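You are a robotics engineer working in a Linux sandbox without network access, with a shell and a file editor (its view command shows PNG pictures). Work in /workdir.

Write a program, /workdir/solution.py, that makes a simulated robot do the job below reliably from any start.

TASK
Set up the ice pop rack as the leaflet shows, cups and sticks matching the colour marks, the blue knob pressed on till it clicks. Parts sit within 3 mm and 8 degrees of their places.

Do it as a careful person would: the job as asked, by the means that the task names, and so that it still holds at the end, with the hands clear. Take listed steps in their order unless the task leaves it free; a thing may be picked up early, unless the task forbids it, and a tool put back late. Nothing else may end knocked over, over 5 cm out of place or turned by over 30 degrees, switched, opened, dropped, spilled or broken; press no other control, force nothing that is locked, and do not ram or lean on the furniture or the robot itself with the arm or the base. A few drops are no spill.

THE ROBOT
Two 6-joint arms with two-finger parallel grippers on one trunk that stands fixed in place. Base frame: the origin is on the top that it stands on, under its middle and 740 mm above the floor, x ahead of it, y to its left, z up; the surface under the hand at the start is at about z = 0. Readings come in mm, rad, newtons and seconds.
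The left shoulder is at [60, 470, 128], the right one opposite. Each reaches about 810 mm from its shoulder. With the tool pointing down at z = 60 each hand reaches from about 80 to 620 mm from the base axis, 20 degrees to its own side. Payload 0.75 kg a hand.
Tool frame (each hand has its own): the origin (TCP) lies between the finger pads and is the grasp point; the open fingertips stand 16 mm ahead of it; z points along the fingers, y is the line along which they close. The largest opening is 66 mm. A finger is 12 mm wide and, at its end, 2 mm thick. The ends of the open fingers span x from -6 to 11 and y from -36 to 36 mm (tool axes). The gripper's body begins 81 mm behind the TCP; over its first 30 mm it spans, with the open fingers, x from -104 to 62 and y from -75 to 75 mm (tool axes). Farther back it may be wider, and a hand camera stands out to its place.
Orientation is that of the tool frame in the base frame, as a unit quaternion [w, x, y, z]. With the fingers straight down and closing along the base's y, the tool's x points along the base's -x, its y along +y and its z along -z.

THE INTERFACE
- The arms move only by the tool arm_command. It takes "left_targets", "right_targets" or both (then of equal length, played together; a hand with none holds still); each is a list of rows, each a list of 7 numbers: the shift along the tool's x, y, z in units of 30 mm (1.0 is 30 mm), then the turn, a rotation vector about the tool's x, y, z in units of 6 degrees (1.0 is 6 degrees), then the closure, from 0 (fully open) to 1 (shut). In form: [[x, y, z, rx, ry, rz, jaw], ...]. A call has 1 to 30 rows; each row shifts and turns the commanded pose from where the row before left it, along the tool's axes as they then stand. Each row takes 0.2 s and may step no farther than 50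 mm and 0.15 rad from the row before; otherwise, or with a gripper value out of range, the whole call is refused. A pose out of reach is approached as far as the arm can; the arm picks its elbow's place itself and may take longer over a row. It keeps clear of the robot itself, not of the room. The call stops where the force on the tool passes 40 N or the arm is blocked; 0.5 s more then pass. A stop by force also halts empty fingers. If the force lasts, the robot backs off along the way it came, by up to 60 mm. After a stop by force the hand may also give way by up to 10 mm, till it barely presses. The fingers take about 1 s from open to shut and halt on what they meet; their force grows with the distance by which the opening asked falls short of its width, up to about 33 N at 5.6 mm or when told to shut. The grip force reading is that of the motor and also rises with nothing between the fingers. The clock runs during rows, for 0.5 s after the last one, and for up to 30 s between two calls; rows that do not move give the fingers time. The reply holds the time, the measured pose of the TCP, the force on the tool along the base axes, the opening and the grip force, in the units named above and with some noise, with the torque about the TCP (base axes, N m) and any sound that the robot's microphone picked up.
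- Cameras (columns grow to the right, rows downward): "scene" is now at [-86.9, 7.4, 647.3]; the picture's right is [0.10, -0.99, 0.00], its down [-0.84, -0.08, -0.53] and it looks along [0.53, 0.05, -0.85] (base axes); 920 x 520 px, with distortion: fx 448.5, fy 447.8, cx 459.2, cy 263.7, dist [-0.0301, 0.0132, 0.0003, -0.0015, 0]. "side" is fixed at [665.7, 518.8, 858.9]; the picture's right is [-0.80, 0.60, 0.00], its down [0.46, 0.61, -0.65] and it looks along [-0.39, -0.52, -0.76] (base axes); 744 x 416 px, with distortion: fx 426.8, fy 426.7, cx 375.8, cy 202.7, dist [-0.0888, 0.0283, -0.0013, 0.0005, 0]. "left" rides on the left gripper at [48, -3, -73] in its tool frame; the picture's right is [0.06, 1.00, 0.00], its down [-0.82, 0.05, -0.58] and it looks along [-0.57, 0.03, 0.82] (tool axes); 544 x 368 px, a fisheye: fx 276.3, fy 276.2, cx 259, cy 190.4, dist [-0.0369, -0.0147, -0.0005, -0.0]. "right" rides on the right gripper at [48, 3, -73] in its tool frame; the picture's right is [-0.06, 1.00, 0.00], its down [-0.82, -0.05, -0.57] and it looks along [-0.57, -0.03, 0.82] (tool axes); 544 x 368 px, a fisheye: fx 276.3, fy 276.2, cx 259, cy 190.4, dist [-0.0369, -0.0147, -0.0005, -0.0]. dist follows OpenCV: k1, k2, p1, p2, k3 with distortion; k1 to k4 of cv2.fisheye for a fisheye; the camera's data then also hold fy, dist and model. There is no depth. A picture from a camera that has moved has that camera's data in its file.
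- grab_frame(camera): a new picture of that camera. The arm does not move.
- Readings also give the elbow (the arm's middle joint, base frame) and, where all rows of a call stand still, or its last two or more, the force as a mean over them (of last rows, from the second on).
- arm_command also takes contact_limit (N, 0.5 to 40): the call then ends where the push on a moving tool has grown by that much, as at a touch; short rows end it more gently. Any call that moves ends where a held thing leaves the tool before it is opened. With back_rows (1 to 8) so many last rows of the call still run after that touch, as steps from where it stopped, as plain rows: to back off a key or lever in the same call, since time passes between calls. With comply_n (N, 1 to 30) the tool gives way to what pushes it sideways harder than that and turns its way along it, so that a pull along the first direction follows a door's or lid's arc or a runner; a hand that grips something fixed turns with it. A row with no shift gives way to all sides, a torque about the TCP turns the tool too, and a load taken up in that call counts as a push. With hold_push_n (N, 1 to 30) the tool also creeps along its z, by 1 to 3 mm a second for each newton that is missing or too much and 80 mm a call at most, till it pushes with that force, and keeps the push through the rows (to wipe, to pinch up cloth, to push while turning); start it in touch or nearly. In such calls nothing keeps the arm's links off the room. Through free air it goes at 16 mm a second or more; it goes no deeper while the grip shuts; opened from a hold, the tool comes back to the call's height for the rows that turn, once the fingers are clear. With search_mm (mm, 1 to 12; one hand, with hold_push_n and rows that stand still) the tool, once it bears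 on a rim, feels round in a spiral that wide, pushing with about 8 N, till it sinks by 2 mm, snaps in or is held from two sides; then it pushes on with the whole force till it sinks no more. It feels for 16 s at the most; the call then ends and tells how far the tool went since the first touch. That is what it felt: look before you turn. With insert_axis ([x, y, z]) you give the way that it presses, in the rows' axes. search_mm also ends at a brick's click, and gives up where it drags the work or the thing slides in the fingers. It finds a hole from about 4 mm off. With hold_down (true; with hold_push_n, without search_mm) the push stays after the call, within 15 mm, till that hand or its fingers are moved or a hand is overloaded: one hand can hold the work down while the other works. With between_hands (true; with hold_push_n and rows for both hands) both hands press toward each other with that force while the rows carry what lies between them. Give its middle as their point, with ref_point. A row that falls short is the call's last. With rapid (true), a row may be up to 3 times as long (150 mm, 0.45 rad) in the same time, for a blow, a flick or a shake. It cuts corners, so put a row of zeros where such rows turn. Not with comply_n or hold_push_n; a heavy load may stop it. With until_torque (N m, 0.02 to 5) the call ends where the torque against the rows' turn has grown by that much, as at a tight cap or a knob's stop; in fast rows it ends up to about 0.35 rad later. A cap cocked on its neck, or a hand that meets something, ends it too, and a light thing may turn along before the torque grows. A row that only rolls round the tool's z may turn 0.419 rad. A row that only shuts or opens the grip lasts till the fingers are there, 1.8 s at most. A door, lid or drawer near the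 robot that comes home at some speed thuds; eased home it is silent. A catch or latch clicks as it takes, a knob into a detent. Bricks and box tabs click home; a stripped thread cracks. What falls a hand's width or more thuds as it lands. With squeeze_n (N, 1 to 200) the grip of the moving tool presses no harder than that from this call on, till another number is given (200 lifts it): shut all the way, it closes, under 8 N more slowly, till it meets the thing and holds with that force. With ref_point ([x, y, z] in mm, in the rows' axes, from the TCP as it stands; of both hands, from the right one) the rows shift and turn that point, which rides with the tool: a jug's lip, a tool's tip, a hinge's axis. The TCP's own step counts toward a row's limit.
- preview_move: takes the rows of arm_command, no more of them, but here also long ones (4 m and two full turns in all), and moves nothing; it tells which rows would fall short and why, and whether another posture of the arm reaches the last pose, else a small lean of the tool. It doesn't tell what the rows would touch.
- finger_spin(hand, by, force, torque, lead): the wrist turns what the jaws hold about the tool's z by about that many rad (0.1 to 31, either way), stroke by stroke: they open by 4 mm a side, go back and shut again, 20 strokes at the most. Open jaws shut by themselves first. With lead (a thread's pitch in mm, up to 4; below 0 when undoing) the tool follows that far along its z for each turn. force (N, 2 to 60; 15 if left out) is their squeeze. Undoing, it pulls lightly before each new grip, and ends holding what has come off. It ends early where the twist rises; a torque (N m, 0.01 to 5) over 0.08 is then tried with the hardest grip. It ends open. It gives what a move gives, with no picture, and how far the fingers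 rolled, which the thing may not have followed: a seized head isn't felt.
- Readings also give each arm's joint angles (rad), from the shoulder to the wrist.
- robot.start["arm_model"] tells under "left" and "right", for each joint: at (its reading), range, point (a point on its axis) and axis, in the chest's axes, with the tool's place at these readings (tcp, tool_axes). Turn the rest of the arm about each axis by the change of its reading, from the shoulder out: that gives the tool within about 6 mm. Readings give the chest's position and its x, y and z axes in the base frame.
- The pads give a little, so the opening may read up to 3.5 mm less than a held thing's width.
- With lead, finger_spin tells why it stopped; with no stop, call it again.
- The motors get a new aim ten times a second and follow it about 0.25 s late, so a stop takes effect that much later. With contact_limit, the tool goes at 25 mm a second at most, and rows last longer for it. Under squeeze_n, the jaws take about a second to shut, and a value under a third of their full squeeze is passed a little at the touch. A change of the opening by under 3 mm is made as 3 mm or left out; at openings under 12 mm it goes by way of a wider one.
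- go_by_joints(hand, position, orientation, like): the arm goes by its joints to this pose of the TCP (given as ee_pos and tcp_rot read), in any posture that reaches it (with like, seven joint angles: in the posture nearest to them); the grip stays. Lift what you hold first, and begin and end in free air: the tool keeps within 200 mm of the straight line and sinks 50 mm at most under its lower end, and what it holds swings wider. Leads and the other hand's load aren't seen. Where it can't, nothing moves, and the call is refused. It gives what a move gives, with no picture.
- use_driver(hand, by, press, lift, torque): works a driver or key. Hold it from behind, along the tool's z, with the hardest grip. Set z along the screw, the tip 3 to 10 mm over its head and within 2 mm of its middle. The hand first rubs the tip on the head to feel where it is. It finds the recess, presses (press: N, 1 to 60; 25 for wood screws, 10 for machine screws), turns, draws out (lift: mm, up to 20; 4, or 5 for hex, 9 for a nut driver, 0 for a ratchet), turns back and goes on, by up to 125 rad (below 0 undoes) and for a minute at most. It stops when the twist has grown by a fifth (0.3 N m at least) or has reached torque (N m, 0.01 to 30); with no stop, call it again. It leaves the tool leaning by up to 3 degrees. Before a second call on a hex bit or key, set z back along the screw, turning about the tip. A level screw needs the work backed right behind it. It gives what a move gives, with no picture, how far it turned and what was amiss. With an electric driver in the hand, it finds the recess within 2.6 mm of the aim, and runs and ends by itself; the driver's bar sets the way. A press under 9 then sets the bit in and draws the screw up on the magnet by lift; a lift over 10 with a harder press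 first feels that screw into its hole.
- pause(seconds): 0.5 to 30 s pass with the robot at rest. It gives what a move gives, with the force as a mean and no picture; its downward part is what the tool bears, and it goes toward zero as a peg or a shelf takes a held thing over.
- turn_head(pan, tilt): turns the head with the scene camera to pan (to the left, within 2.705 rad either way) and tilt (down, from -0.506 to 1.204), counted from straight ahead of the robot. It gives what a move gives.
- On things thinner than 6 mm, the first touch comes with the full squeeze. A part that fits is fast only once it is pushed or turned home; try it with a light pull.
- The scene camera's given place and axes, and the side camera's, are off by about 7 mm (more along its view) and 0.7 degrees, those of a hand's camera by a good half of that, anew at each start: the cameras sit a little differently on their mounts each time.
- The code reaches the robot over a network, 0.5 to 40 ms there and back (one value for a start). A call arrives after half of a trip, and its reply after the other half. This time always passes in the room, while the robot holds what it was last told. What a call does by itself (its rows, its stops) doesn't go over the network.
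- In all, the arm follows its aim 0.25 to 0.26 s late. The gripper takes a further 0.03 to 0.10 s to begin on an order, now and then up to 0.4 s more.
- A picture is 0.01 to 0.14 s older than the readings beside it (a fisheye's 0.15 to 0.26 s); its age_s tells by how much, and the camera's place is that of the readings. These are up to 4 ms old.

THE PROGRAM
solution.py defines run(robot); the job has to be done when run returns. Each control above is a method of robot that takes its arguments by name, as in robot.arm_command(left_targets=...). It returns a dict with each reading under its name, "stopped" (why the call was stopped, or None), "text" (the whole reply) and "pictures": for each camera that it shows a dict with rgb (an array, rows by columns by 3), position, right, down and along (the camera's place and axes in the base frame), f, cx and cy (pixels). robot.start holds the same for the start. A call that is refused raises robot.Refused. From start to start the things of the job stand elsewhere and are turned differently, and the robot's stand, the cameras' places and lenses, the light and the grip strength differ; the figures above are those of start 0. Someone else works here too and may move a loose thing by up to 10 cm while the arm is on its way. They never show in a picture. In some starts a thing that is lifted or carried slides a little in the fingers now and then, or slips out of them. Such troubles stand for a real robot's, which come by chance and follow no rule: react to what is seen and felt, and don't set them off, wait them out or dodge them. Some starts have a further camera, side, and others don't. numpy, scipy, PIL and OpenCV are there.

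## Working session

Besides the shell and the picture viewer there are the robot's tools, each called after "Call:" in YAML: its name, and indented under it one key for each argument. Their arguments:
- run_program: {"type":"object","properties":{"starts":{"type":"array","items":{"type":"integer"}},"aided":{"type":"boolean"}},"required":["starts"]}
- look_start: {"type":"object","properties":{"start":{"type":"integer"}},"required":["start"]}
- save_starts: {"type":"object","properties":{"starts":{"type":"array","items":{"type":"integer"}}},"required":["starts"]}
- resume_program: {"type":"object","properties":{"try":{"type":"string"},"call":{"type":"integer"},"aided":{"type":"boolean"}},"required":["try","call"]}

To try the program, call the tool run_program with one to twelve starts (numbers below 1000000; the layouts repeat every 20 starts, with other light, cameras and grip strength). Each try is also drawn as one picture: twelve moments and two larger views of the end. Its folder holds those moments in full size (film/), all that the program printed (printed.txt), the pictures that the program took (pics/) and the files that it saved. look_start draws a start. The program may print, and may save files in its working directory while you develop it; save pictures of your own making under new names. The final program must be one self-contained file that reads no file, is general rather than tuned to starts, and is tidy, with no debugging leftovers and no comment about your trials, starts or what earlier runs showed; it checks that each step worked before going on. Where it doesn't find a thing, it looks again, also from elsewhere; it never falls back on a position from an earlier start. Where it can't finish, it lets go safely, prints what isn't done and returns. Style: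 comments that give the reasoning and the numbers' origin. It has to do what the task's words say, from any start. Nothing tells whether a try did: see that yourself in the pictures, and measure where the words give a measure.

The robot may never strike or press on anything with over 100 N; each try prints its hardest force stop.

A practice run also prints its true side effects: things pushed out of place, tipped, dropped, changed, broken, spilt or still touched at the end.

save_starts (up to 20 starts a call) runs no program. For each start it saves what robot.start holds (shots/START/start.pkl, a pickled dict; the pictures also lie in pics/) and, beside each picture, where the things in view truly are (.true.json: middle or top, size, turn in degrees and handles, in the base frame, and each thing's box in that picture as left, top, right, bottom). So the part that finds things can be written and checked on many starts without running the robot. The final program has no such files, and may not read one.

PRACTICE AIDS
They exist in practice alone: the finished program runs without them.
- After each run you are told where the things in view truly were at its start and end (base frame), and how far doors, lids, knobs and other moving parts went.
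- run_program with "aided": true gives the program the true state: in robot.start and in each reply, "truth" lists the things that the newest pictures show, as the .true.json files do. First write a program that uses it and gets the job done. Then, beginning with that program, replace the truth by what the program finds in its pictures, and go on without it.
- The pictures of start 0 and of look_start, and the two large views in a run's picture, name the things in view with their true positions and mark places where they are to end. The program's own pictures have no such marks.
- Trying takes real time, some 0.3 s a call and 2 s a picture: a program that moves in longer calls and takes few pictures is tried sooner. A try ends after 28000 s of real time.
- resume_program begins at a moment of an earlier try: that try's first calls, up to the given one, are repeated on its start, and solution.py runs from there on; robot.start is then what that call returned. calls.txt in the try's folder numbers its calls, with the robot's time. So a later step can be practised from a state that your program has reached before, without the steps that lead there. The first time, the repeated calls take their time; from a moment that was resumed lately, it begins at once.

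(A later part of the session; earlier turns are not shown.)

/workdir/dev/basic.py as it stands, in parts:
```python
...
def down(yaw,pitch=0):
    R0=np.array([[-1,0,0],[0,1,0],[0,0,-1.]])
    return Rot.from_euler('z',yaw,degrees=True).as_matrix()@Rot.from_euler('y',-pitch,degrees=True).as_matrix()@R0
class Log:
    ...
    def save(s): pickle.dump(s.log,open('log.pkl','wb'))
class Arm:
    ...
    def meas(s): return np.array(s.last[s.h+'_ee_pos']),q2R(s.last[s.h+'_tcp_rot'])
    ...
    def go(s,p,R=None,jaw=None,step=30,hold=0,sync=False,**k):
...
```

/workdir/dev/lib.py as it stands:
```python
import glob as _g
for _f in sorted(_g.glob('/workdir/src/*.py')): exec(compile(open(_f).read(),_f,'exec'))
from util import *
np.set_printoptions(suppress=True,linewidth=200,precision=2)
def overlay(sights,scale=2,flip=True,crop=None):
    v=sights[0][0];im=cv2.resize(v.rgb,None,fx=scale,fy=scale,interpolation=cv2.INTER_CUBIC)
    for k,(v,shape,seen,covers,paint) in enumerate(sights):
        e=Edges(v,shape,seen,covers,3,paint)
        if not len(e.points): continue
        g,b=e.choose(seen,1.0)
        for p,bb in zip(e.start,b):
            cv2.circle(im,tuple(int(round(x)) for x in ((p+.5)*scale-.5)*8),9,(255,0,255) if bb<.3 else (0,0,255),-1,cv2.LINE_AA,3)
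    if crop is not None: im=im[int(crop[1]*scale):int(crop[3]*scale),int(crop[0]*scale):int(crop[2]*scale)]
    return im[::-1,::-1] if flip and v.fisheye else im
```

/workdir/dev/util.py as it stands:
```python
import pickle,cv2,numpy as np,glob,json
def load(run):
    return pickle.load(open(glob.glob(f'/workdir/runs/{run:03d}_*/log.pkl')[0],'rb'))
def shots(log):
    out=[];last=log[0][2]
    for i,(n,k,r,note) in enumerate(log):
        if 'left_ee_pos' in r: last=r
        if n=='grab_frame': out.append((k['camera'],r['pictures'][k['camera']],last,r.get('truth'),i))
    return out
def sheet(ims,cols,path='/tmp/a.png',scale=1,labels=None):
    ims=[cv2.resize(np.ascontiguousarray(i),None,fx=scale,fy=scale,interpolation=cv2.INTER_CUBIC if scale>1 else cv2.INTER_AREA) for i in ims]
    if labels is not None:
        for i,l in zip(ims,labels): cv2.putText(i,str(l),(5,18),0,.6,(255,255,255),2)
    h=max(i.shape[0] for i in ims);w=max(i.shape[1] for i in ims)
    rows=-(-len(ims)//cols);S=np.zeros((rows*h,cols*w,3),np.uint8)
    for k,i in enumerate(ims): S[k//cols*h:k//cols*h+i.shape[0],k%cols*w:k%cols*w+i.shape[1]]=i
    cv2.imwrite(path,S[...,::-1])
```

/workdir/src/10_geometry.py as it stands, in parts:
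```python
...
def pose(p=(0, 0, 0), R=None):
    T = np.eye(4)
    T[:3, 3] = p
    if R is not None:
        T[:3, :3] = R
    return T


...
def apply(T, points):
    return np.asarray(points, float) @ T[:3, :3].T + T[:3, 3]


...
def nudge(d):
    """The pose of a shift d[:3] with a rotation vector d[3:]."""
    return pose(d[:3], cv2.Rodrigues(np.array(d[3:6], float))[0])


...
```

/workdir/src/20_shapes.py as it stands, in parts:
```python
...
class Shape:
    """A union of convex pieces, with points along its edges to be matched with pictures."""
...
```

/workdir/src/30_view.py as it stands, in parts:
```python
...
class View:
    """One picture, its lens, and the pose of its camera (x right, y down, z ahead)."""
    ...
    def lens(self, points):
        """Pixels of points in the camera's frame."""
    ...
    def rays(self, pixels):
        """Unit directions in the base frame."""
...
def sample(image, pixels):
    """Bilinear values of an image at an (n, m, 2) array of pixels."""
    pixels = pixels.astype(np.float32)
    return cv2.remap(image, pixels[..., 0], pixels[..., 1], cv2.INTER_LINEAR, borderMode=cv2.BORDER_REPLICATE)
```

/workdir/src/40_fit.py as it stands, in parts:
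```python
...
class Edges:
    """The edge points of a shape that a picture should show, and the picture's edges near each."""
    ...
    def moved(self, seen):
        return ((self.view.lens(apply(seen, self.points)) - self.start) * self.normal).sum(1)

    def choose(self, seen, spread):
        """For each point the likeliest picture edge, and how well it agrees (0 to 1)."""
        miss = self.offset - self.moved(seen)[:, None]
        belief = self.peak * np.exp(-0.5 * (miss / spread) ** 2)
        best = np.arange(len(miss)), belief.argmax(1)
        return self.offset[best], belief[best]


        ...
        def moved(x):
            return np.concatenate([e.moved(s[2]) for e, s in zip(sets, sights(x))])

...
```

View /tmp/a.png

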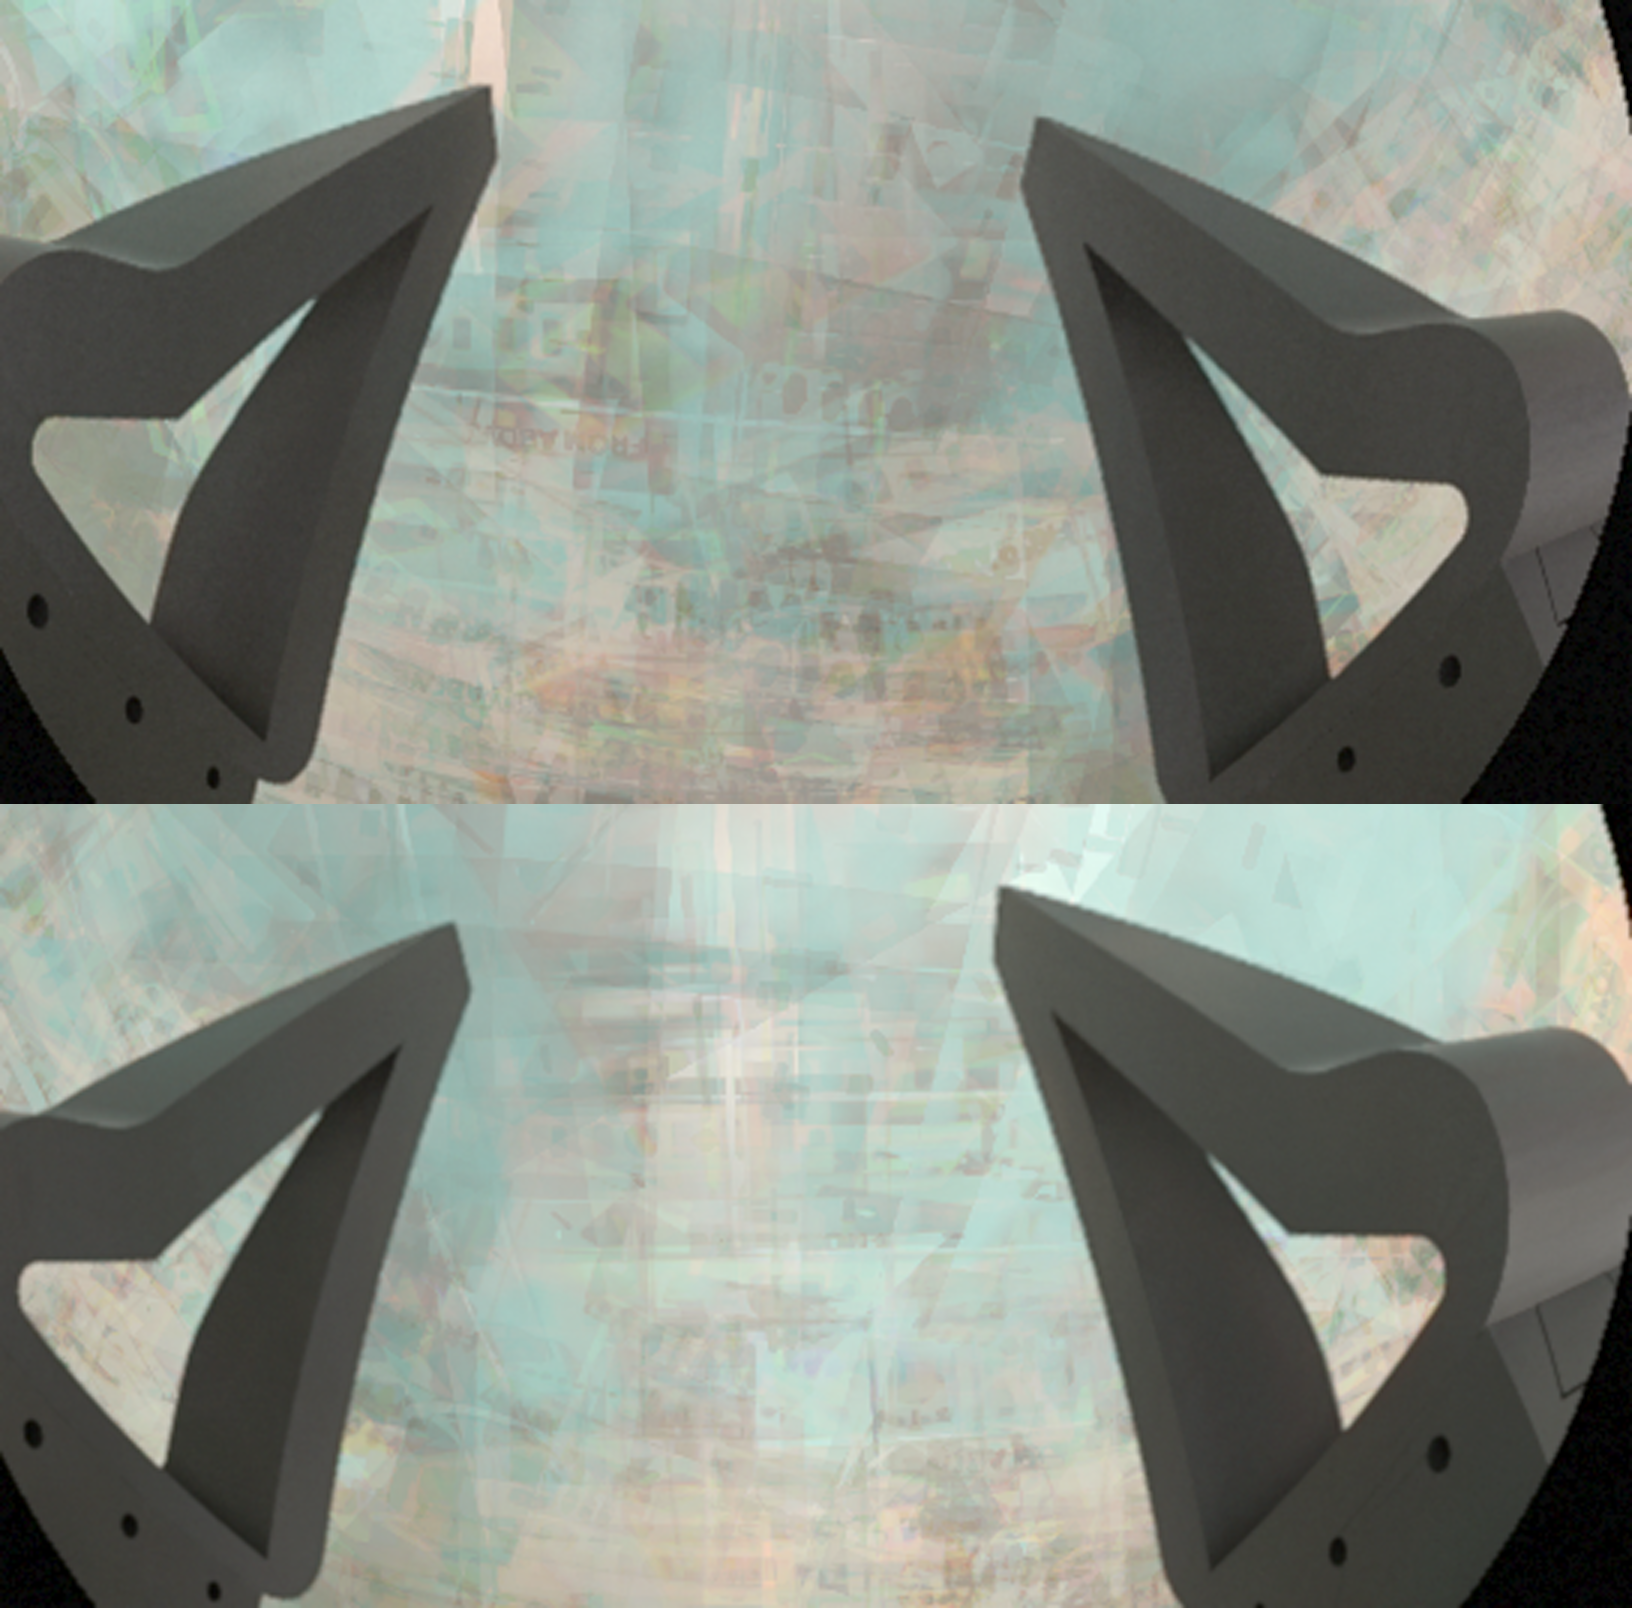

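```bash
cd /workdir
cat dev/basic.py > solution.py; cat >> solution.py <<'EOF'
def run(robot):
    robot=Log(robot)
    try: work(robot)
    finally: robot.save()
def work(robot):
    L=Arm(robot,'left');R=Arm(robot,'right'); L.quiet=R.quiet=True
    n=[0]
    def pic(c,what=''):
        robot.grab_frame(camera=c); print(n[0],c,what,end='; '); n[0]+=1
    def grip(A,j):
        r=A.go(A.p,jaw=j); print('\ngrip',r[A.h+'_width'],r[A.h+'_finger_force'],r['text'].split('head pan')[1][22:])
    L.go([330,120,200],down(-90)); R.go([280,-400,250],down(45))
    for j in (0,.2,.4,.6,.8,1): grip(L,j); pic('left')
    grip(L,0)
    L.go([280,400,250],down(-45))
    R.go([330,-120,200],down(90))
    for j in (0,.2,.4,.6,.8,1): grip(R,j); pic('right')
    grip(R,0)
    T=robot.start['truth']
    def near(name,p): return min((t for t in T if name in t['name']),key=lambda t:np.linalg.norm(np.array(t['centre'][:2])-p))
    def show(A,B,t,z,yaw,views):
        c=t['centre'];s=1 if A is R else -1
        A.go([c[0],c[1],200],down(yaw)); A.go([c[0],c[1],z+60],hold=2); pic(A.h,t['name'])
        A.go([c[0],c[1],z+25],hold=2); pic(A.h)
        A.go([c[0],c[1],z],step=10,hold=2); pic(A.h)
        grip(A,1); pic(A.h)
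        A.go([c[0],c[1],200],step=10,hold=2); pic(A.h)
        for (pa,ya,ta),bs in views:
            A.go([pa[0],s*pa[1],pa[2]],down(s*ya,ta),hold=2); pic(A.h,'own')
            for pb,yb,tb in bs:
                if B.go([pb[0],s*pb[1],pb[2]],down(s*yb,tb),hold=2): pic(B.h,'other')
            B.go([250,s*200,230],down(-s*90,20))
        A.go([c[0],c[1],200],down(yaw)); A.go([c[0],c[1],z+70],step=10,hold=2); pic(A.h,'back')
        r=A.go([c[0],c[1],z],step=5,contact_limit=6); print(r['text'].split('head pan')[1][22:]); pic(A.h)
        A.go(A.meas()[0],sync=True,R=A.meas()[1]); grip(A,0); A.go([c[0],c[1],200],down(yaw),step=10)
    show(R,L,near('knob',[0,0]),22,60,[(([250,-30,230],90,20),[([250,40,200],-90,50),([250,30,190],-90,70)]),(([250,-20,230],90,80),[([250,40,230],-90,50),([250,30,240],-90,55)])])
    show(L,R,near('cup',[143,256]),70,-96,[(([250,-30,250],90,0),[([250,70,210],-90,55),([230,60,220],-60,45),([250,60,190],-90,70)]),(([250,-40,250],0,0),[([250,80,210],-90,55),([260,70,190],-100,70)])])
    show(R,L,near('pop stick',[312,-206]),82,89,[(([250,-30,250],90,0),[([250,50,210],-90,55),([230,30,205],-60,50),([250,20,190],-90,55)]),(([250,-40,250],0,0),[([250,70,205],-90,55),([250,10,185],-90,60)])])
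EOF
```

```text
(no output)
```

Call:
run_program:
  starts: [15]
  aided: true

```text
start 15: the program ran to its end; ended at 157 s after 133 calls; force stops 1, the hardest at 40 N; side effects: none; picture: runs/004_start15/film.png
truly, at the start (base frame, mm): red ice pop cup middle [464.0, 271.0, 37.0], turned 169.0 degrees; red ice pop stick middle [311.0, -310.0, 48.0], turned -91.0 degrees; yellow ice pop cup middle [74.0, 309.0, 37.0], turned -21.0 degrees; yellow ice pop stick middle [501.0, -209.0, 48.0], turned -84.0 degrees; green ice pop cup middle [128.0, 91.0, 37.0], turned 85.0 degrees; green ice pop stick middle [313.0, -206.0, 48.0], turned -91.0 degrees; yellow ice pop cup middle [103.0, 161.0, 37.0], turned 39.0 degrees; yellow ice pop stick middle [312.0, -258.0, 48.0], turned -91.0 degrees; green ice pop cup middle [472.0, 198.0, 37.0], turned 59.0 degrees; green ice pop stick middle [511.0, -313.0, 48.0], turned -84.0 degrees; red ice pop cup middle [143.0, 256.0, 37.0], turned -96.0 degrees; red ice pop stick middle [506.0, -261.0, 48.0], turned -84.0 degrees; stick guide middle [266.0, 31.0, 18.0], turned -89.0 degrees; lock knob middle [172.0, -239.0, 13.0], turned 107.0 degrees; stick rest middle [312.0, -258.0, 31.0], turned -91.0 degrees; wooden rest middle [266.0, 31.0, 7.0], turned -89.0 degrees
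truly, at the end (base frame, mm): red ice pop cup middle [464.0, 271.0, 37.0], turned 169.0 degrees; red ice pop stick middle [311.0, -313.0, 48.0], turned -91.0 degrees; yellow ice pop cup middle [74.0, 309.0, 37.0], turned -21.0 degrees; yellow ice pop stick middle [501.0, -209.0, 48.0], turned -84.0 degrees; green ice pop cup middle [128.0, 91.0, 37.0], turned 85.0 degrees; green ice pop stick middle [324.0, -45.0, 42.0], turned 13.0 degrees; yellow ice pop cup middle [103.0, 161.0, 37.0], turned 39.0 degrees; yellow ice pop stick middle [312.0, -261.0, 48.0], turned -91.0 degrees; green ice pop cup middle [472.0, 198.0, 37.0], turned 59.0 degrees; green ice pop stick middle [511.0, -313.0, 48.0], turned -84.0 degrees; red ice pop cup middle [137.0, 257.0, 37.0], turned -94.0 degrees; red ice pop stick middle [506.0, -261.0, 48.0], turned -84.0 degrees; stick guide middle [266.0, 31.0, 18.0], turned -89.0 degrees; lock knob middle [180.0, -243.0, 13.0], turned 108.0 degrees; stick rest middle [311.0, -261.0, 31.0], turned -91.0 degrees; cup rest middle [270.0, 355.0, 33.0], turned -90.0 degrees
25 left red ice pop cup; 26 left ; 27 left ; 
grip 51.0 32.8 
28 left ; 29 left ; 30 left own; 31 right other; right t 89.8 aim [230 -60 220] err [  0.9  -4.7 -19.1] rot [-2.09  1.48 -0.9 ] F [-2.1, -11.9, -10.7] w 66.1 None
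32 right other; 33 right other; right t 94.0 aim [ 250 -200  230] err [  1.8   0.5 -18.6] rot [-1.52  1.64 -0.45] F [0.9, -0.4, -8.8] w 66.1 None
34 left own; 35 right other; 36 right other; right t 103.1 aim [ 250 -200  230] err [  1.4   1.2 -16.7] rot [-1.53  2.08 -0.13] F [1.2, -0.2, -8.9] w 66.1 None
37 left back; 
38 left ; 
grip 66.1 0.0 
39 right green ice pop stick; 40 right ; 41 right ; 
grip 22.9 33.3 
42 right ; right t 126.9 aim [ 313. -206.  200.] err [  0.6  -0.7 -20. ] rot [-2.17  1.88 -0.46] F [-1.2, -0.9, -9.1] w 22.9 None
43 right ; 44 right own; 45 left other; left t 133.4 aim [230  30 205] err [13.7 10.6  5.3] rot [-2.4   1.28 -7.46] F [4.1, -4.5, 5.8] w 66.1 stopped in row 6 (right hand): the force on the tool passed its limit at 40 N (the readings are from after the stop) (hand on the other arm); the commanded pose is now the measured one
46 left other; left t 135.4 aim [250  20 190] err [10.5  9.9 10.2] rot [-4.37  1.18 -7.74] F [-11.6, 10.4, 2.0] w 66.1 None
47 left other; left t 137.4 aim [250 200 230] err [ 34.6   8.4 -18.2] rot [-3.12  3.63 -6.98] F [-1.8, -0.2, -8.5] w 66.1 None
right t 140.9 aim [250 -40 250] err [  7.1  -1.4 -24.8] rot [-3.67  1.49  1.61] F [9.6, 22.8, 8.0] w 22.9 None
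48 right own; left t 142.9 aim [250  70 205] err [20.   9.6  4.7] rot [-4.01  2.14 -6.96] F [2.8, -0.2, 5.5] w 66.1 None
49 left other; left t 144.5 aim [250  10 185] err [10.5 11.7  3. ] rot [-3.19  2.6  -6.84] F [-8.2, 11.5, -1.2] w 66.1 None
50 left other; left t 146.5 aim [250 200 230] err [ 37.1   8.4 -19.3] rot [-3.22  3.69 -7.07] F [-0.5, -1.0, -9.1] w 66.1 None
right t 149.4 aim [ 313. -206.  200.] err [  9.3  -5.  -13.2] rot [-2.9   1.65  0.43] F [12.2, 12.3, 3.9] w 22.9 None
51 right back; right t 153.0 aim [ 313. -206.   82.] err [ 6.1 -8.8 53. ] rot [-1.54  0.42  0.84] F [-3.5, -4.7, -3.4] w 22.9 stopped in row 6 (right hand): the force on the tool changed by as much as was asked; the commanded pose now lies on the row's line, as far along as the tool got
stops so far: 1, the hardest at 40 N
stopped in row 6 (right hand): the force on the tool changed by as much as was asked; the commanded pose now lies on the row's line, as far along as the tool got
52 right ; 
grip 65.5 0.0 stops so far: 1, the hardest at 40 N
```

```bash
cd /workdir
head -c 1500 runs/004_start15/printed.txt | grep grip | tr '\n' ';'; cd dev; python3 -c "
from util import *
S=shots(load(4))
idx=[13,15,18,19,21,22,26,29,31,33,35,36,40,43,45,47,49,50]
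sheet([S[i][1]['rgb'][::-1,::-1][60:,130:440] for i in idx],6,scale=1.04,labels=idx)
"
```

```text
grip 66.1 0.1 ;grip 53.1 0.0 ;grip 40.0 0.0 ;grip 26.1 0.1 ;grip 13.0 0.0 ;grip 0.0 25.3 ;grip 66.1 0.1 ;grip 66.1 0.1 ;grip 53.1 0.1 ;grip 40.0 0.1 ;grip 26.1 0.1 ;grip 13.0 0.1 ;grip 0.0 25.9 ;grip 65.8 0.1 ;grip 24.1 32.6 ;grip 66.1 0.0 ;grip 51.0 32.8 ;grip 66.1 0.0 ;grip 22.9 33.3 ;
```

View /tmp/a.png

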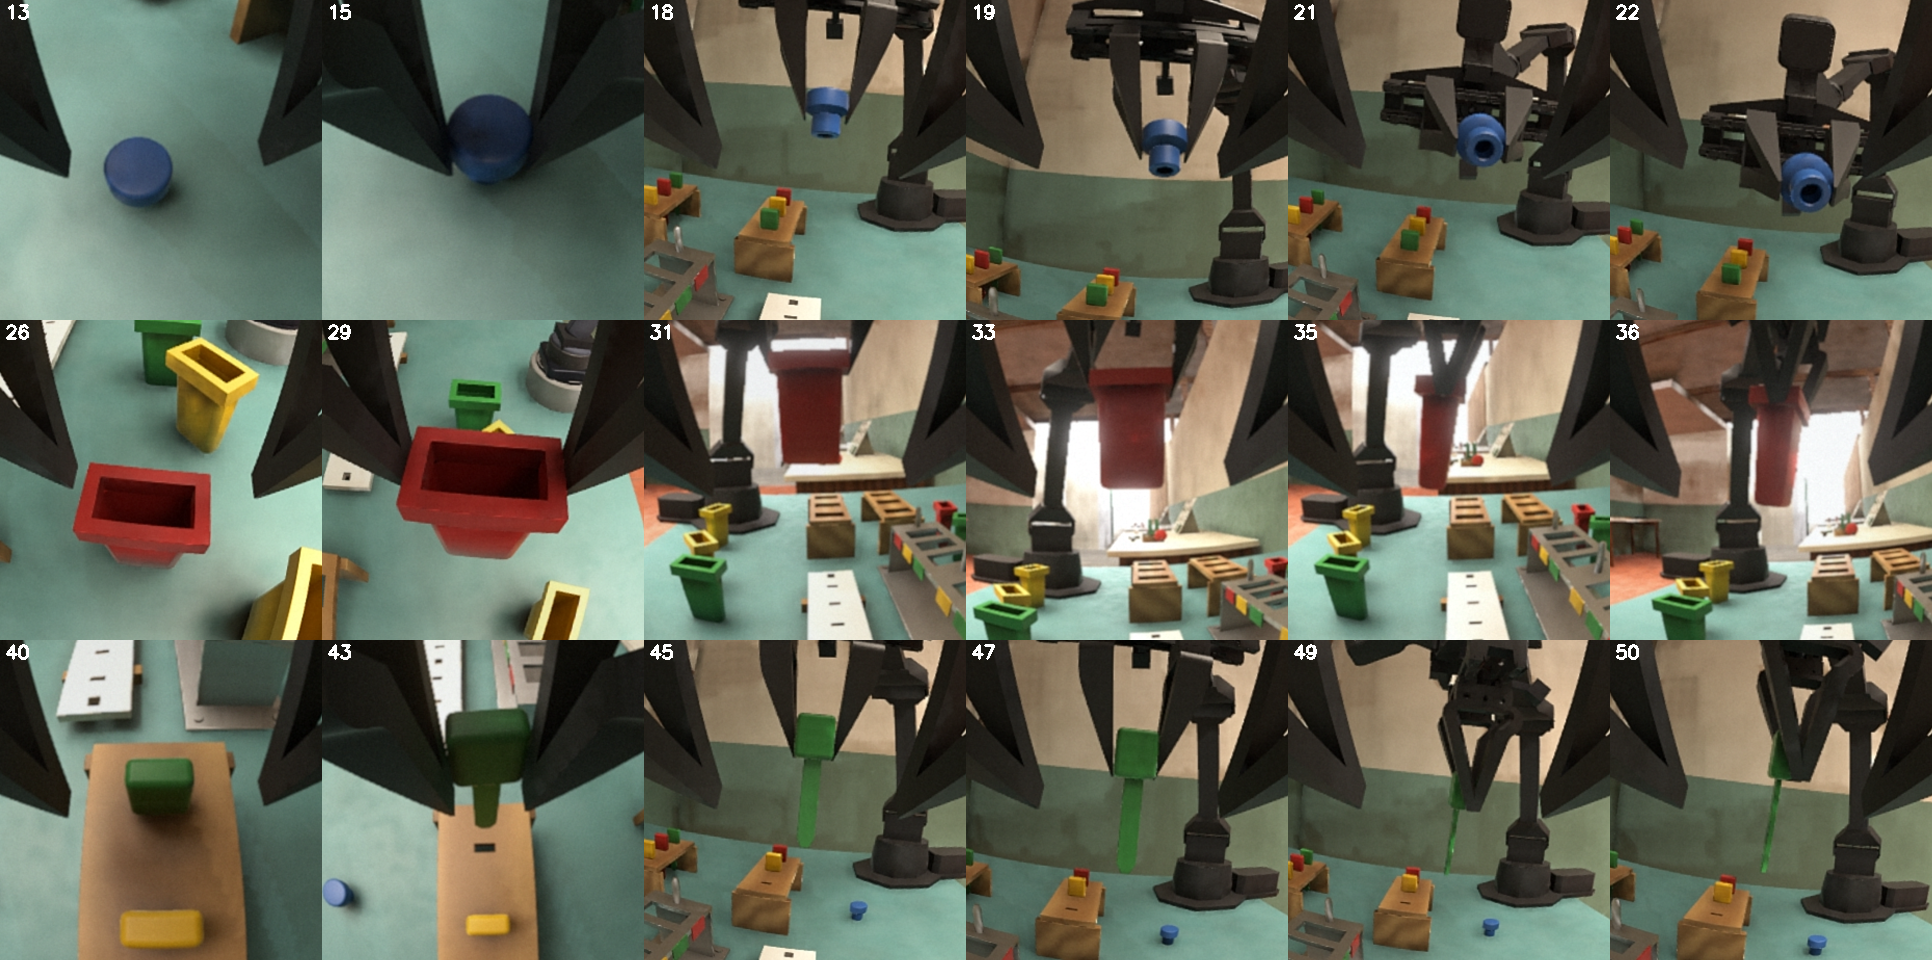

